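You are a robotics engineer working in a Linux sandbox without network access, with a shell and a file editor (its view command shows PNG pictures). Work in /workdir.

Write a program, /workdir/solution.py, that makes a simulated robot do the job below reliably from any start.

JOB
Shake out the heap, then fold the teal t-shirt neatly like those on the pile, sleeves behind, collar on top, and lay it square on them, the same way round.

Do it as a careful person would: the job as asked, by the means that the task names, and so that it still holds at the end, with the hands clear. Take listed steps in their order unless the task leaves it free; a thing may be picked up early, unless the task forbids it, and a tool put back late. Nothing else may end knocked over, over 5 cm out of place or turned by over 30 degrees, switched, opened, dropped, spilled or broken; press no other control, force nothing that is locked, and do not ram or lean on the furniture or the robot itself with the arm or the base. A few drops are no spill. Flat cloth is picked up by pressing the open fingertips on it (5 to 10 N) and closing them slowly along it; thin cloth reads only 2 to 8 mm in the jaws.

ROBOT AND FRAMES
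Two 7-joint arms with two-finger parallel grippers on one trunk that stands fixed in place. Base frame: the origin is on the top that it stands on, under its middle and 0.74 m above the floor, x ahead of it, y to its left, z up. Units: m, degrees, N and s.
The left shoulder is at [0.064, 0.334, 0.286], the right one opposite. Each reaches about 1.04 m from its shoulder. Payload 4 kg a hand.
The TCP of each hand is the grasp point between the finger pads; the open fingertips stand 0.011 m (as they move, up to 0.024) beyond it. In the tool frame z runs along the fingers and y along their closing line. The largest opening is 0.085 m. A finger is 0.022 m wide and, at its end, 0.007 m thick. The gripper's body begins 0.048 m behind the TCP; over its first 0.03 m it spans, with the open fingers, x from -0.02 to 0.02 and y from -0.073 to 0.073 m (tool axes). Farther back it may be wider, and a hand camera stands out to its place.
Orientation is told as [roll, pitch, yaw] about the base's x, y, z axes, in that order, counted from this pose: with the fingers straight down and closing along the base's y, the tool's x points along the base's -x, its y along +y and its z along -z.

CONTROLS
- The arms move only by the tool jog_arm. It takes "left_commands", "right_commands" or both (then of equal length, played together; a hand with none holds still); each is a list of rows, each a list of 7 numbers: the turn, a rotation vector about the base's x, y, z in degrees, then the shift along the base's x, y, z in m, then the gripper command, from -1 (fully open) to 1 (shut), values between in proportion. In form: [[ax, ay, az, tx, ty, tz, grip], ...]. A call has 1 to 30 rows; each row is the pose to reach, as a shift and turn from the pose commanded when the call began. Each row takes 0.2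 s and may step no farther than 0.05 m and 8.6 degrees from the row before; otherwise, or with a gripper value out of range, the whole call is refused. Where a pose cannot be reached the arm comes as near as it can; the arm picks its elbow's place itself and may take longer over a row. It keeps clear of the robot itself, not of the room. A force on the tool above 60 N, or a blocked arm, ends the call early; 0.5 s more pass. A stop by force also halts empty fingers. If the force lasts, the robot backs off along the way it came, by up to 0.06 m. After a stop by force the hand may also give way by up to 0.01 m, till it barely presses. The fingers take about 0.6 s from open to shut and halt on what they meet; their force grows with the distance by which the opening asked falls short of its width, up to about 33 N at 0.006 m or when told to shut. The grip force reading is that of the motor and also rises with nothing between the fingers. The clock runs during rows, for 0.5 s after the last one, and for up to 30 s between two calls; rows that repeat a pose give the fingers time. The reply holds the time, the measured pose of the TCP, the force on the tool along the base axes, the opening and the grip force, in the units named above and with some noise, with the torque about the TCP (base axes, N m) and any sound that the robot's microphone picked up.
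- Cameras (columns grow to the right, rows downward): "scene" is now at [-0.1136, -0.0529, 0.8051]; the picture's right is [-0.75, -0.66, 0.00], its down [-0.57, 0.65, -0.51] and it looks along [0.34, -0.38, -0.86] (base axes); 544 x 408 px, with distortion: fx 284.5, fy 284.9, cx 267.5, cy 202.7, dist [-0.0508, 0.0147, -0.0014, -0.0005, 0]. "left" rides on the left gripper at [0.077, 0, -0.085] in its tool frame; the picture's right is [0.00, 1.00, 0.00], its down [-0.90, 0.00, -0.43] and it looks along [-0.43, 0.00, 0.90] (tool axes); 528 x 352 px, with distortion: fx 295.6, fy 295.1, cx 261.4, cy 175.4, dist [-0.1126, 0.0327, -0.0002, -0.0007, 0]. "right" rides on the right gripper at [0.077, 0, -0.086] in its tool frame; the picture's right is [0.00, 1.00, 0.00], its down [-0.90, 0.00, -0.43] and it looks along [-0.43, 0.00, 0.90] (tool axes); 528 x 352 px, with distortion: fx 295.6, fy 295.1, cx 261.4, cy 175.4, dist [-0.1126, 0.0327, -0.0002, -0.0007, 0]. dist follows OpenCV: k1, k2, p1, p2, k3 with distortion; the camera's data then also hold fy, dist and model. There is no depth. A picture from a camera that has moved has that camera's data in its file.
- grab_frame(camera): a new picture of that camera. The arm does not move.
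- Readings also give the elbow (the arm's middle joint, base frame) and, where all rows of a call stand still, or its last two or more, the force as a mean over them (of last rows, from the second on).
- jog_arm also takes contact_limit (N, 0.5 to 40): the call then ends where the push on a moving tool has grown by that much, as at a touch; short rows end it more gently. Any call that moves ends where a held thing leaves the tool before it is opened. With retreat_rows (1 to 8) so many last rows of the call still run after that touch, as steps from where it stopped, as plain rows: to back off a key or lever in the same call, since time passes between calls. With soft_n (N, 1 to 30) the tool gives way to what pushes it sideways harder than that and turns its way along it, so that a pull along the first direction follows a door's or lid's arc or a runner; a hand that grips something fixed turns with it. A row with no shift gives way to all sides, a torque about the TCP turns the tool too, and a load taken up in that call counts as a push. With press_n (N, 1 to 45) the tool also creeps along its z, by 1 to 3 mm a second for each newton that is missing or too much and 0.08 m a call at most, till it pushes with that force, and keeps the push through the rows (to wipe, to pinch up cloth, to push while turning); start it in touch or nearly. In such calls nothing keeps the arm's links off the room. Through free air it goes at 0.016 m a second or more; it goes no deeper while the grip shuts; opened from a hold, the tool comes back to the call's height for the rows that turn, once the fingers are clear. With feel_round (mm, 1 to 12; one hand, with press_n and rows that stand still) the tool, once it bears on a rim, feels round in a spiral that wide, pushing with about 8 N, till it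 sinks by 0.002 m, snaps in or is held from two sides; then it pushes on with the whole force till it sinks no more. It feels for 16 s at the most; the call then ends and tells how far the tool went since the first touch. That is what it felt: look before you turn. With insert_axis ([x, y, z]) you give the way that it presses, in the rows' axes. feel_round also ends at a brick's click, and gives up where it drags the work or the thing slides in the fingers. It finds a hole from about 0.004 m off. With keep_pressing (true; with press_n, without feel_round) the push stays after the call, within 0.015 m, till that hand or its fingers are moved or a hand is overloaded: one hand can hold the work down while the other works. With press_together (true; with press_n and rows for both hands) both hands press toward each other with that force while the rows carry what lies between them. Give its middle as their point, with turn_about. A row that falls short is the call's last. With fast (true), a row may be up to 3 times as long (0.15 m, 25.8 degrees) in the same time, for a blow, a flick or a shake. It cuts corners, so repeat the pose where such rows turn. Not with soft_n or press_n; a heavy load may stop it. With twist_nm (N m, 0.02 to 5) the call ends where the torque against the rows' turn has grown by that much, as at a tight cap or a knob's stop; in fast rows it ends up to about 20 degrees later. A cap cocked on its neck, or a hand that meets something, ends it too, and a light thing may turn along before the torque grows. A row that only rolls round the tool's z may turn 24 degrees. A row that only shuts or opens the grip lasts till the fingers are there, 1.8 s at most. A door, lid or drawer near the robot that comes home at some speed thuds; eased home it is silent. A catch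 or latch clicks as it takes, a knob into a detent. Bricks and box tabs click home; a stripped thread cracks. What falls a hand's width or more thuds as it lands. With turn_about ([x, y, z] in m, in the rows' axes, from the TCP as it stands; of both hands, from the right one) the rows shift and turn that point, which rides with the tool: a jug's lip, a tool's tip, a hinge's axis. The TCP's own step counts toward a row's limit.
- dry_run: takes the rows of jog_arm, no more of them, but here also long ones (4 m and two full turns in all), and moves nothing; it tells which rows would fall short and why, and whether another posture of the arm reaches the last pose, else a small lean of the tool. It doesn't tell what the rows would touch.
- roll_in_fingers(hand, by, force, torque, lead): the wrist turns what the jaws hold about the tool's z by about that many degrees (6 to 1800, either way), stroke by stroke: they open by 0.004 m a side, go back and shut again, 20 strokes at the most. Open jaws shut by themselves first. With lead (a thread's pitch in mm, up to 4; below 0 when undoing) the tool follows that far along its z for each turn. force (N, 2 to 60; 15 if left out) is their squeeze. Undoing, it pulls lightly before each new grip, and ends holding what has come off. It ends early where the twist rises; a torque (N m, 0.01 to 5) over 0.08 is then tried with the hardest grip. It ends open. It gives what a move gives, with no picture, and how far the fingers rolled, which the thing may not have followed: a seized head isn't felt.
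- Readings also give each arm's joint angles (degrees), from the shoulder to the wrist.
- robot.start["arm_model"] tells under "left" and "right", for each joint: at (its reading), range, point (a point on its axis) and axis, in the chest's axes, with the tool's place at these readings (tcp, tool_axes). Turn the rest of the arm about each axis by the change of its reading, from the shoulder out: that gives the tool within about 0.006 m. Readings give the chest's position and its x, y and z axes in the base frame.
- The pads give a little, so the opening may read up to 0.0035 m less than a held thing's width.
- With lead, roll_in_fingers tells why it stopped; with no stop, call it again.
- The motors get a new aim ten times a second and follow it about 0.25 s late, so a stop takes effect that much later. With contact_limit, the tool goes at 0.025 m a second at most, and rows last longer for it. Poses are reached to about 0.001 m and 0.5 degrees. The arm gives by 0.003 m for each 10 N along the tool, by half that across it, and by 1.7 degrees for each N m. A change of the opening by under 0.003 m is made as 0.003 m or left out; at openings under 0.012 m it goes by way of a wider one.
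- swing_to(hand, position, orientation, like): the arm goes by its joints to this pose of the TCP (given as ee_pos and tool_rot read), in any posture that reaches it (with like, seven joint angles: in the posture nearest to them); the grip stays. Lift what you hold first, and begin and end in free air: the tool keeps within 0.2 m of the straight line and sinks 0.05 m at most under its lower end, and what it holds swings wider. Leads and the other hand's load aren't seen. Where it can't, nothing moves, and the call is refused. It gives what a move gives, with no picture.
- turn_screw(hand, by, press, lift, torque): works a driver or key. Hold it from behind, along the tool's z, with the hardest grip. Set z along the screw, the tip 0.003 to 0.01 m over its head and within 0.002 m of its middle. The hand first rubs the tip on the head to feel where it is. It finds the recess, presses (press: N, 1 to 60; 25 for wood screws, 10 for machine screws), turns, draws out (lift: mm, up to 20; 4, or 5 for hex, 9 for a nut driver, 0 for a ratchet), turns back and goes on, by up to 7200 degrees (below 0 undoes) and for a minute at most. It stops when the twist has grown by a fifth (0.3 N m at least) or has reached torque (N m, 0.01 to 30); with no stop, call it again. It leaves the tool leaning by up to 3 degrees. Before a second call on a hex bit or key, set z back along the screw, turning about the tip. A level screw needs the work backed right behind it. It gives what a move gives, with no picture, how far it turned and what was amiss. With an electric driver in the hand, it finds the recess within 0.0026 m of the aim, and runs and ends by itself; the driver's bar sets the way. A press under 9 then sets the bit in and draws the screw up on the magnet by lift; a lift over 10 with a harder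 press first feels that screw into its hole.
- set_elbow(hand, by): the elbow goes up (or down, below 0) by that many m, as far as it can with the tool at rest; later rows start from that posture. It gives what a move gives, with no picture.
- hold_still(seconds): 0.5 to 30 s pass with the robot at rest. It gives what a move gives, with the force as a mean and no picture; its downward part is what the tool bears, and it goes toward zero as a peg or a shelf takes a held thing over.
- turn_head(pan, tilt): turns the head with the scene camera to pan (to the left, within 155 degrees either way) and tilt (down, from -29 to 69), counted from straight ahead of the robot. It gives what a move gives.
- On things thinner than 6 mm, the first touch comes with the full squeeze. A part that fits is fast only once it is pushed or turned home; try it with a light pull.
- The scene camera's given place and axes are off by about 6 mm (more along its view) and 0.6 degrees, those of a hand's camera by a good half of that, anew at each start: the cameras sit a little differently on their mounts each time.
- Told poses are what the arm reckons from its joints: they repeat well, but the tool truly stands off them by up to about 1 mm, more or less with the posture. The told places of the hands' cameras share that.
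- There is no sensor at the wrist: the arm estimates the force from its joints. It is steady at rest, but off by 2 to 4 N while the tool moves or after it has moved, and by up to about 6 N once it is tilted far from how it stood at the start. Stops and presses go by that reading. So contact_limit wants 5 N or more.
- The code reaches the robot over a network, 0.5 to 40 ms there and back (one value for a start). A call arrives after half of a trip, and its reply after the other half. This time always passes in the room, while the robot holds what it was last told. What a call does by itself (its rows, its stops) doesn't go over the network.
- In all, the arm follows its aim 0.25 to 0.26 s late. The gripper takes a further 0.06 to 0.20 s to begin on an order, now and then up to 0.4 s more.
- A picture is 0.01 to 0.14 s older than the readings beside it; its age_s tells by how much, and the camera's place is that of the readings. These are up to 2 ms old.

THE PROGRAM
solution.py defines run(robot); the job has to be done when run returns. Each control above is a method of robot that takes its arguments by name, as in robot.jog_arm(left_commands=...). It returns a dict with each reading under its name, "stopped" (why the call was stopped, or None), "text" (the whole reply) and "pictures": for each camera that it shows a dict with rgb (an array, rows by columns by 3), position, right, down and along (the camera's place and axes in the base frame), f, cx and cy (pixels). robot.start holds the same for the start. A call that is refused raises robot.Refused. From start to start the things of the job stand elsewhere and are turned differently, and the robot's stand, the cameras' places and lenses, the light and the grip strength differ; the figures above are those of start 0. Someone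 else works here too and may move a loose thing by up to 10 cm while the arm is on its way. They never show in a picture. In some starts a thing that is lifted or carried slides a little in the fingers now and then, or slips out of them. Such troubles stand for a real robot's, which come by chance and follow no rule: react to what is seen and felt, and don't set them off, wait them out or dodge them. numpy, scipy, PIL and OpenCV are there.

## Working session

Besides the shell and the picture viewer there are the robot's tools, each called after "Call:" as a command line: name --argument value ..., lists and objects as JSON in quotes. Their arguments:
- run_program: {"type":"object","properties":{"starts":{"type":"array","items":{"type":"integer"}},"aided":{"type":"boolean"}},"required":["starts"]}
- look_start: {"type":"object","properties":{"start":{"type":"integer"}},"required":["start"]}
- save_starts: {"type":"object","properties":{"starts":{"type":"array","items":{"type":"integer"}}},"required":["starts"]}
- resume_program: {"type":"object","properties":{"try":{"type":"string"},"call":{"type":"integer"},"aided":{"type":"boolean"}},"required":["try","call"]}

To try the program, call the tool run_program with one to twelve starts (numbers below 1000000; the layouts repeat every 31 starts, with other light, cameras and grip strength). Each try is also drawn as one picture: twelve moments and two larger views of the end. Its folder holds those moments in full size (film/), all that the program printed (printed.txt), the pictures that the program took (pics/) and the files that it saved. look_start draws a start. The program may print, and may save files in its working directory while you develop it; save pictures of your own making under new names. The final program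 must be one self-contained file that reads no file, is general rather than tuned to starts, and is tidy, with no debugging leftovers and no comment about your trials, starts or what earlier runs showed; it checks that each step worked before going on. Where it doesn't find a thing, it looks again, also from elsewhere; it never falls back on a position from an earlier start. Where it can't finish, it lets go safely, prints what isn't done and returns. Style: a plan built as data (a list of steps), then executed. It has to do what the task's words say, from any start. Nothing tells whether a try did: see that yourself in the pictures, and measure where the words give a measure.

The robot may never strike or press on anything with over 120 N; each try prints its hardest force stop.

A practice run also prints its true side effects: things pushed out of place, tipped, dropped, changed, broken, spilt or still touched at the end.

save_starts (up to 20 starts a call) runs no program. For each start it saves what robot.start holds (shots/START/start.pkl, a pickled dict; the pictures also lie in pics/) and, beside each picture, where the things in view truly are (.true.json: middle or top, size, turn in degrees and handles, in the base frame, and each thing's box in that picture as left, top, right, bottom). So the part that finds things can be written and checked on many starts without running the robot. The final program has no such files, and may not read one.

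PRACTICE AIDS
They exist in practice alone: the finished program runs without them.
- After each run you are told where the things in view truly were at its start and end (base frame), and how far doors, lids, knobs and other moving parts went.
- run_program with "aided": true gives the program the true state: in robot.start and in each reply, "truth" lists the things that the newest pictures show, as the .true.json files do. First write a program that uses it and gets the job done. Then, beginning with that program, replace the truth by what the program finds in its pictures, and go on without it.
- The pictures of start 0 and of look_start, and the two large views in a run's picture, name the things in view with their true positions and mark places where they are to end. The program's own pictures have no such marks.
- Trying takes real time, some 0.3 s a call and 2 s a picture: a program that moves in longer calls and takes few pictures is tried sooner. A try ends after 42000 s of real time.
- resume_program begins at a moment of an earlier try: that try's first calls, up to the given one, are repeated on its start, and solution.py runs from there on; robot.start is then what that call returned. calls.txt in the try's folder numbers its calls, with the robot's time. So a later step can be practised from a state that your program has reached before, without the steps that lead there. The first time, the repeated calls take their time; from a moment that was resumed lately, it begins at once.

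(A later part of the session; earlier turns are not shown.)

```bash
cd /workdir; ls; ls runs | tail -15; wc -l src/*.py
```

```text
dev
old
pics
runs
shots
solution.py
src
start0
022_start210
022_start214
022_start216
023_start222
023_start224
023_start225
023_start226
023_start229
023_start230
023_start231
023_start232
023_start234
023_start240
023_start242
023_start244
    85 src/a_head.py
   210 src/b_arm.py
   254 src/c_robot.py
   231 src/d_vision.py
   454 src/e_routes.py
   412 src/f_steps.py
    57 src/g_plan.py
    14 src/t_lib.py
   123 src/t_mock.py
    15 src/t_plan.py
     0 src/v0.py
    38 src/v1.py
     8 src/v10.py
    26 src/v11.py
     9 src/v2.py
    16 src/v3.py
     8 src/v4.py
    13 src/v5.py
    17 src/v6.py
    10 src/v7.py
    12 src/v8.py
    19 src/v9.py
   145 src/z_dev.py
  2176 total
```

```bash
cd /workdir; for d in runs/023_*; do echo "== $d"; grep -E "RESULT|not done|isn't|cannot" $d/log.txt | head -8; done; cat dev/carry.py; cat dev/last.py
```

```text
== runs/023_start222
 304.0  2386    RESULT (np.float64(0.02388222789729033), (np.float64(-0.03338378542965755), np.float64(0.006241925554325627)), np.float64(1.0), np.float32(0.3404968))
 333.0  2448    RESULT (np.float64(0.025946022532104415), (np.float64(-0.039769030654937795), np.float64(0.0024071576438071)), np.float64(-1.0), np.float32(0.36511928))
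== runs/023_start224
 312.1  2457    RESULT (np.float64(0.014586582105270487), (np.float64(-0.006241925554325668), np.float64(0.026616214570342425)), np.float64(9.0), np.float32(0.1329215))
 344.4  2494    RESULT (np.float64(0.019093594153715934), (np.float64(-0.00760379856545631), np.float64(0.0324400262715975)), np.float64(5.0), np.float32(0.14255635))
== runs/023_start225
 223.1  1521 TROUBLE the cloth lies where the hands cannot get at it -> None l w0.0851 g0 z0.455 F[0.6, -1.4, -1.0] r w0.0216 g0 z0.270 F[0.8, -0.1, -0.8]
 225.7  1523 TROUBLE the cloth lies where the hands cannot get at it -> None l w0.0851 g0 z0.455 F[0.6, -1.4, -0.9] r w0.0347 g0 z0.270 F[0.8, -0.1, -0.7]
 227.8  1525 TROUBLE the cloth lies where the hands cannot get at it -> None l w0.0851 g0 z0.455 F[0.7, -1.5, -0.9] r w0.0347 g0 z0.270 F[0.8, 0.0, -0.8]
 229.8  1526 TROUBLE the cloth lies where the hands cannot get at it -> None l w0.0851 g0 z0.455 F[0.5, -1.4, -0.9] r w0.0347 g0 z0.270 F[0.8, -0.1, -0.8]
== runs/023_start226
 318.6  2421    RESULT (np.float64(0.01642384775338232), (np.float64(0.004814315287614309), np.float64(0.03153806130987556)), np.float64(0.0), np.float32(0.12880726))
 347.6  2460    RESULT (np.float64(0.02238926702590867), (np.float64(1.214306433183765e-17), np.float64(0.03600000000000002)), np.float64(-1.0), np.float32(0.11237694))
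== runs/023_start229
 308.4  2443    RESULT (np.float64(0.011080508484761956), (np.float64(-0.017758074445674343), np.float64(0.0026162145703424186)), np.float64(-3.0), np.float32(0.19865122))
 338.0  2477    RESULT (np.float64(0.01641571595703055), (np.float64(-0.01999999999999999), np.float64(0.006000000000000125)), np.float64(-4.0), np.float32(0.18219045))
== runs/023_start230
 300.6  2184    RESULT (np.float64(0.01889024257784186), (np.float64(-0.0037690306549377967), np.float64(-0.0024071576438071045)), np.float64(2.0), np.float32(0.12441285))
 329.7  2231    RESULT (np.float64(0.026895609397973863), (np.float64(-0.017758074445674326), np.float64(0.0026162145703424425)), np.float64(-1.0), np.float32(0.1368673))
== runs/023_start231
 252.5  1603 TROUBLE the cloth lies where the hands cannot get at it -> None l w0.0852 g0 z0.456 F[0.7, 1.5, 0.0] r w0.0216 g0 z0.270 F[-0.7, 0.0, 0.3]
 255.0  1605 TROUBLE the cloth lies where the hands cannot get at it -> None l w0.0852 g0 z0.456 F[0.8, 1.5, 0.0] r w0.0348 g0 z0.270 F[-1.1, 0.2, 0.3]
 257.0  1606 TROUBLE the cloth lies where the hands cannot get at it -> None l w0.0852 g0 z0.456 F[0.7, 1.5, 0.0] r w0.0348 g0 z0.270 F[-1.1, 0.2, 0.3]
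 259.0  1608 TROUBLE the cloth lies where the hands cannot get at it -> None l w0.0852 g0 z0.456 F[0.8, 1.4, -0.1] r w0.0348 g0 z0.270 F[-1.0, 0.2, 0.4]
== runs/023_start232
 302.9  2060    RESULT (np.float64(0.017271407021649365), (np.float64(-0.007625751012410089), np.float64(0.041009581858388676)), np.float64(13.0), np.float32(0.16407713))
 333.1  2110    RESULT (np.float64(0.0272661531401501), (np.float64(-0.009527864045000414), np.float64(0.05239154786963877)), np.float64(12.0), np.float32(0.16252747))
== runs/023_start234
 372.2  2664    RESULT (np.float64(0.02426901543045809), (np.float64(0.003769030654937791), np.float64(0.021592842356192767)), np.float64(-6.0), np.float32(0.14250065))
 403.6  2700    RESULT (np.float64(0.0322689024918254), (np.float64(-0.0015404718198321038), np.float64(0.0263721185831032)), np.float64(-9.0), np.float32(0.14268479))
== runs/023_start240
 306.8  2236    RESULT (np.float64(0.030035264115968796), (np.float64(0.008440026271597541), np.float64(0.019603798565456302)), np.float64(2.0), np.float32(0.12745218))
 338.2  2279    RESULT (np.float64(0.03803515117733608), (np.float64(-0.005339960592603707), np.float64(0.029405697848184385)), np.float64(1.0), np.float32(0.13196303))
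== runs/023_start242
 294.7  2030    RESULT (np.float64(0.011745014436755588), (np.float64(-0.011999999999999978), np.float64(0.00400000000000001)), np.float64(3.0), np.float32(0.096330106))
 324.8  2073    RESULT (np.float64(0.013809034948836077), (np.float64(-0.015769030654937777), np.float64(0.009592842356192887)), np.float64(2.0), np.float32(0.101948924))
== runs/023_start244
 318.2  2283    RESULT (np.float64(0.03202209166136706), (np.float64(-0.011581886146929394), np.float64(0.02002191241852692)), np.float64(1.0), np.float32(0.13814606))
 348.4  2339    RESULT (np.float64(0.029955839493751496), (np.float64(-0.012000000000000007), np.float64(0.028000000000000008)), np.float64(1.0), np.float32(0.15154345))
"""carry.py RUNprefix... : hem, pinch and result in the folded box's / pile's frame"""
import sys,glob,re,json,numpy as np
def fr(o,a):
    c,s=np.cos(np.radians(a)),np.sin(np.radians(a)); return lambda p:np.round(1000*np.array([(np.array(p)[...,:2]-o)@[c,s],(np.array(p)[...,:2]-o)@[-s,c]]).T).astype(int).tolist()
def box(l):
    m=re.search(r'(\[.*?\]) (\S+) (\S+) (\S+)',l); return np.array(json.loads(m[1])),float(m[2]),float(m[3]),float(m[4])
def tr(l):
    m=re.search(r'own (\[\[.*?\]\]) neck (\[.*?\]) top (\S+) open (\S+)(?: corners (.*))?',l); return json.loads(m[1]),json.loads(m[2]),float(m[3]),m[4],json.loads(m[5]) if m[5] else None
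for a in sys.argv[1:]:
  for d in sorted(glob.glob(f'/workdir/runs/{a}*')):
    T=open(d+'/log.txt').read()
    if 'RESULT' not in T: continue
    head,tail=T.split('STEP check',1)
    po,pa,pl,pw=box([l for l in head.split('\n') if '   pile ' in l][-1][20:]); P=fr(po,pa)
    print('==',d[-12:])
    st=head.rsplit('STEP stack',1)[1] if 'STEP stack' in head else ''
    if 'pinched' in st:
        pre=head.rsplit('STEP stack',1)[0].split('\n'); o,an,L,W=box([l for l in pre if '   box ' in l][-1][20:]); F=fr(o,an)
        t=[l for l in pre if 'truth own' in l]
        g=[json.loads(x) for x in re.findall(r'at (\[.*?\])',st)]
        print('  box',L,W,'pinch',F(g),re.findall(r'w(0\.\d+) g(\d+)',[l for l in st.split('\n') if 'pinched' in l][-1]),'REGRIP'*('regrip' in st))
        if t: own,neck,top,op,cs=tr(t[-1]); print('  before hem',F(own[:2]),'neck',F(neck),'corners',F(cs),'top',top)
    t=[l for l in tail.split('\n') if 'truth own' in l]
    if t: own,neck,top,op,cs=tr(t[0]); print('  after  hem',P(own[:2]),'neck',P(neck),'corners',P(cs),'top',round(top-0.042,3),op)
    print('  ',re.sub(r'np.float\d\d|[()]','',re.sub(r'(\.\d{3})\d+',r'\1',re.search('RESULT.*',tail)[0])))
"""last.py RUN starts... n=2 : the last n top views of each start, in a grid"""
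import sys,glob,cv2,numpy as np
opts=dict(a.split('=') for a in sys.argv[1:] if '=' in a); args=[a for a in sys.argv[1:] if '=' not in a]
n=int(opts.get('n',2)); size=int(opts.get('size',200)); crop=int(opts.get('crop',100)); cols=int(opts.get('cols',8))
ims=[]
for a in args:
  for d in sorted(glob.glob(f'/workdir/runs/{a}*')):
    fs=sorted(glob.glob(d+'/v*.png'))
    if 'only' in opts: fs=[f for f in fs if any(k in f.split('/')[-1] for k in opts['only'].split(','))]
    fs=fs[-n:]
    for f in fs:
        im=cv2.imread(f); im=cv2.resize(im[crop:-crop,crop:-crop],(size,size),interpolation=cv2.INTER_AREA if size<im.shape[0]-2*crop else cv2.INTER_CUBIC)
        cv2.putText(im,d.split('/')[-1].replace('start','')+':'+f.split('/')[-1][1:-4],(2,12),0,0.42,(0,0,255),1); ims.append(im)
    ims+=[np.zeros((size,size,3),np.uint8)]*(n-len(fs))
ims+=[np.zeros((size,size,3),np.uint8)]*(-len(ims)%cols)
cv2.imwrite('/workdir/pics/v.png',np.vstack([np.hstack(ims[i:i+cols]) for i in range(0,len(ims),cols)]))
```

```bash
cd /workdir; python3 dev/carry.py 023; python3 dev/last.py 023 n=3 only=size,check size=320 crop=105 cols=6; ls runs/023_start242
```

```text
== 023_start222
  box 0.21 0.192 pinch [[-85, 59], [-85, -61]] [('0.0085', '20'), ('0.0067', '29')] 
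  before hem [[98, 28], [86, -23]] neck [108, -2] corners [[-100, -85], [95, -93], [107, 80], [-96, 87]] top 0.048
  after  hem [[106, 107], [83, -31]] neck [82, 1] corners [[101, 114], [-113, 87], [-111, -85], [45, -103]] top 0.043 0.3
   RESULT 0.023, -0.033, 0.006, 1.0, 0.340
== 023_start224
  box 0.235 0.174 pinch [[-98, 60], [-98, -60]] [('0.0085', '9'), ('0.0088', '11')] 
  before hem [[49, 14], [38, -26]] neck [105, 10] corners [[106, 65], [-111, 77], [-109, -94], [98, -94]] top 0.037
  after  hem [[77, 55], [53, -32]] neck [99, 34] corners [[100, -94], [81, 115], [-122, 73], [-103, -94]] top 0.038 0.29
   RESULT 0.014, -0.006, 0.026, 9.0, 0.132
== 023_start226
  box 0.227 0.163 pinch [[-93, 60], [-93, -60]] [('0.0068', '14'), ('0.0077', '10')] 
  before hem [[86, 19], [71, -2]] neck [107, 13] corners [[-104, -71], [108, -66], [112, 72], [-104, 81]] top 0.036
  after  hem [[96, 22], [97, -27]] neck [111, 28] corners [[100, -78], [105, 98], [-96, 86], [-95, -64]] top 0.036 0.26
   RESULT 0.016, 0.004, 0.031, 0.0, 0.128
== 023_start229
  box 0.205 0.16 pinch [[-80, 50], [-80, -50]] [('0.0080', '18'), ('0.0092', '23')] 
  before hem [[89, 25], [76, -3]] neck [79, -1] corners [[-103, -77], [94, -72], [87, 86], [-99, 76]] top 0.044
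  after  hem [[85, 24], [65, -39]] neck [89, -9] corners [[87, 78], [-106, 83], [-119, -72], [67, -100]] top 0.036 0.25
   RESULT 0.011, -0.017, 0.002, -3.0, 0.198
== 023_start230
  box 0.219 0.193 pinch [[71, 66], [71, -66]] [('0.0060', '32'), ('0.0067', '35')] 
  before hem [[81, 14], [83, -25]] neck [111, -13] corners [[-98, -87], [88, -96], [105, 78], [-91, 96]] top 0.048
  after  hem [[65, 28], [59, -34]] neck [90, -7] corners [[86, -82], [79, 87], [-113, 89], [-99, -99]] top 0.045 0.28
   RESULT 0.018, -0.003, -0.002, 2.0, 0.124
== 023_start232
  box 0.22 0.16 pinch [[-90, 61], [-90, -60]] [('0.0063', '24'), ('0.0084', '15')] 
  before hem [[104, 21], [59, 13]] neck [99, 23] corners [[97, 75], [-101, 85], [-106, -67], [95, -62]] top 0.041
  after  hem [[113, 84], [67, -2]] neck [91, 44] corners [[98, -77], [113, 84], [-105, 84], [-97, -71]] top 0.044 0.25
   RESULT 0.017, -0.007, 0.041, 13.0, 0.164
== 023_start234
  box 0.222 0.198 pinch [[72, 66], [72, -66]] [('0.0104', '40'), ('0.0084', '14')] 
  before hem [[92, 40], [83, -27]] neck [119, 10] corners [[-101, -81], [87, -81], [101, 106], [-90, 106]] top 0.043
  after  hem [[68, 44], [52, -33]] neck [97, 16] corners [[95, 97], [-102, 120], [-124, -66], [84, -61]] top 0.033 0.29
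   RESULT 0.024, 0.003, 0.021, -6.0, 0.142
== 023_start240
  box 0.216 0.198 pinch [[69, 65], [70, -66]] [('0.0065', '14'), ('0.0047', '45')] 
  before hem [[86, 12], [83, -59]] neck [108, 11] corners [[-104, -98], [89, -102], [99, 87], [-106, 86]] top 0.038
  after  hem [[-138, 17], [67, -77]] neck [84, -5] corners [[94, 78], [-126, 71], [-102, -102], [85, -90]] top 0.049 0.31
   RESULT 0.030, 0.008, 0.019, 2.0, 0.127
== 023_start242
  box 0.228 0.168 pinch [[-95, 60], [-95, -60]] [('0.0075', '19'), ('0.0084', '25')] 
  before hem [[82, 23], [54, -14]] neck [107, -2] corners [[120, 42], [-111, 66], [-115, -74], [95, -73]] top 0.042
  after  hem [[81, 35], [61, -34]] neck [96, 16] corners [[87, -85], [101, 71], [-123, 58], [-114, -81]] top 0.038 0.25
   RESULT 0.011, -0.011, 0.004, 3.0, 0.096
== 023_start244
  box 0.217 0.185 pinch [[-87, 50], [-87, -50]] [('0.0084', '25'), ('0.0076', '26')] 
  before hem [[83, 32], [71, -30]] neck [105, 14] corners [[-98, -89], [100, -78], [101, 90], [-106, 86]] top 0.037
  after  hem [[87, 64], [60, -59]] neck [97, 24] corners [[75, -111], [76, 121], [-103, 86], [-111, -94]] top 0.036 0.3
   RESULT 0.032, -0.011, 0.020, 1.0, 0.138
calls.txt
close11.png
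close12.png
film
film.png
log.txt
pics
printed.txt
s10_hang.png
solution.py
state_000.pkl
state_002.pkl
state_015.pkl
state_030.pkl
state_046.pkl
state_050.pkl
state_063.pkl
state_076.pkl
state_085.pkl
state_088.pkl
state_091.pkl
state_102.pkl
v01_find.png
v02_find.png
v03_shake.png
v04_spread.png
v05_measure.png
v06_leftside.png
v07_rightside.png
v08_fetch.png
v09_size.png
v11_check.png
v12_check.png
```

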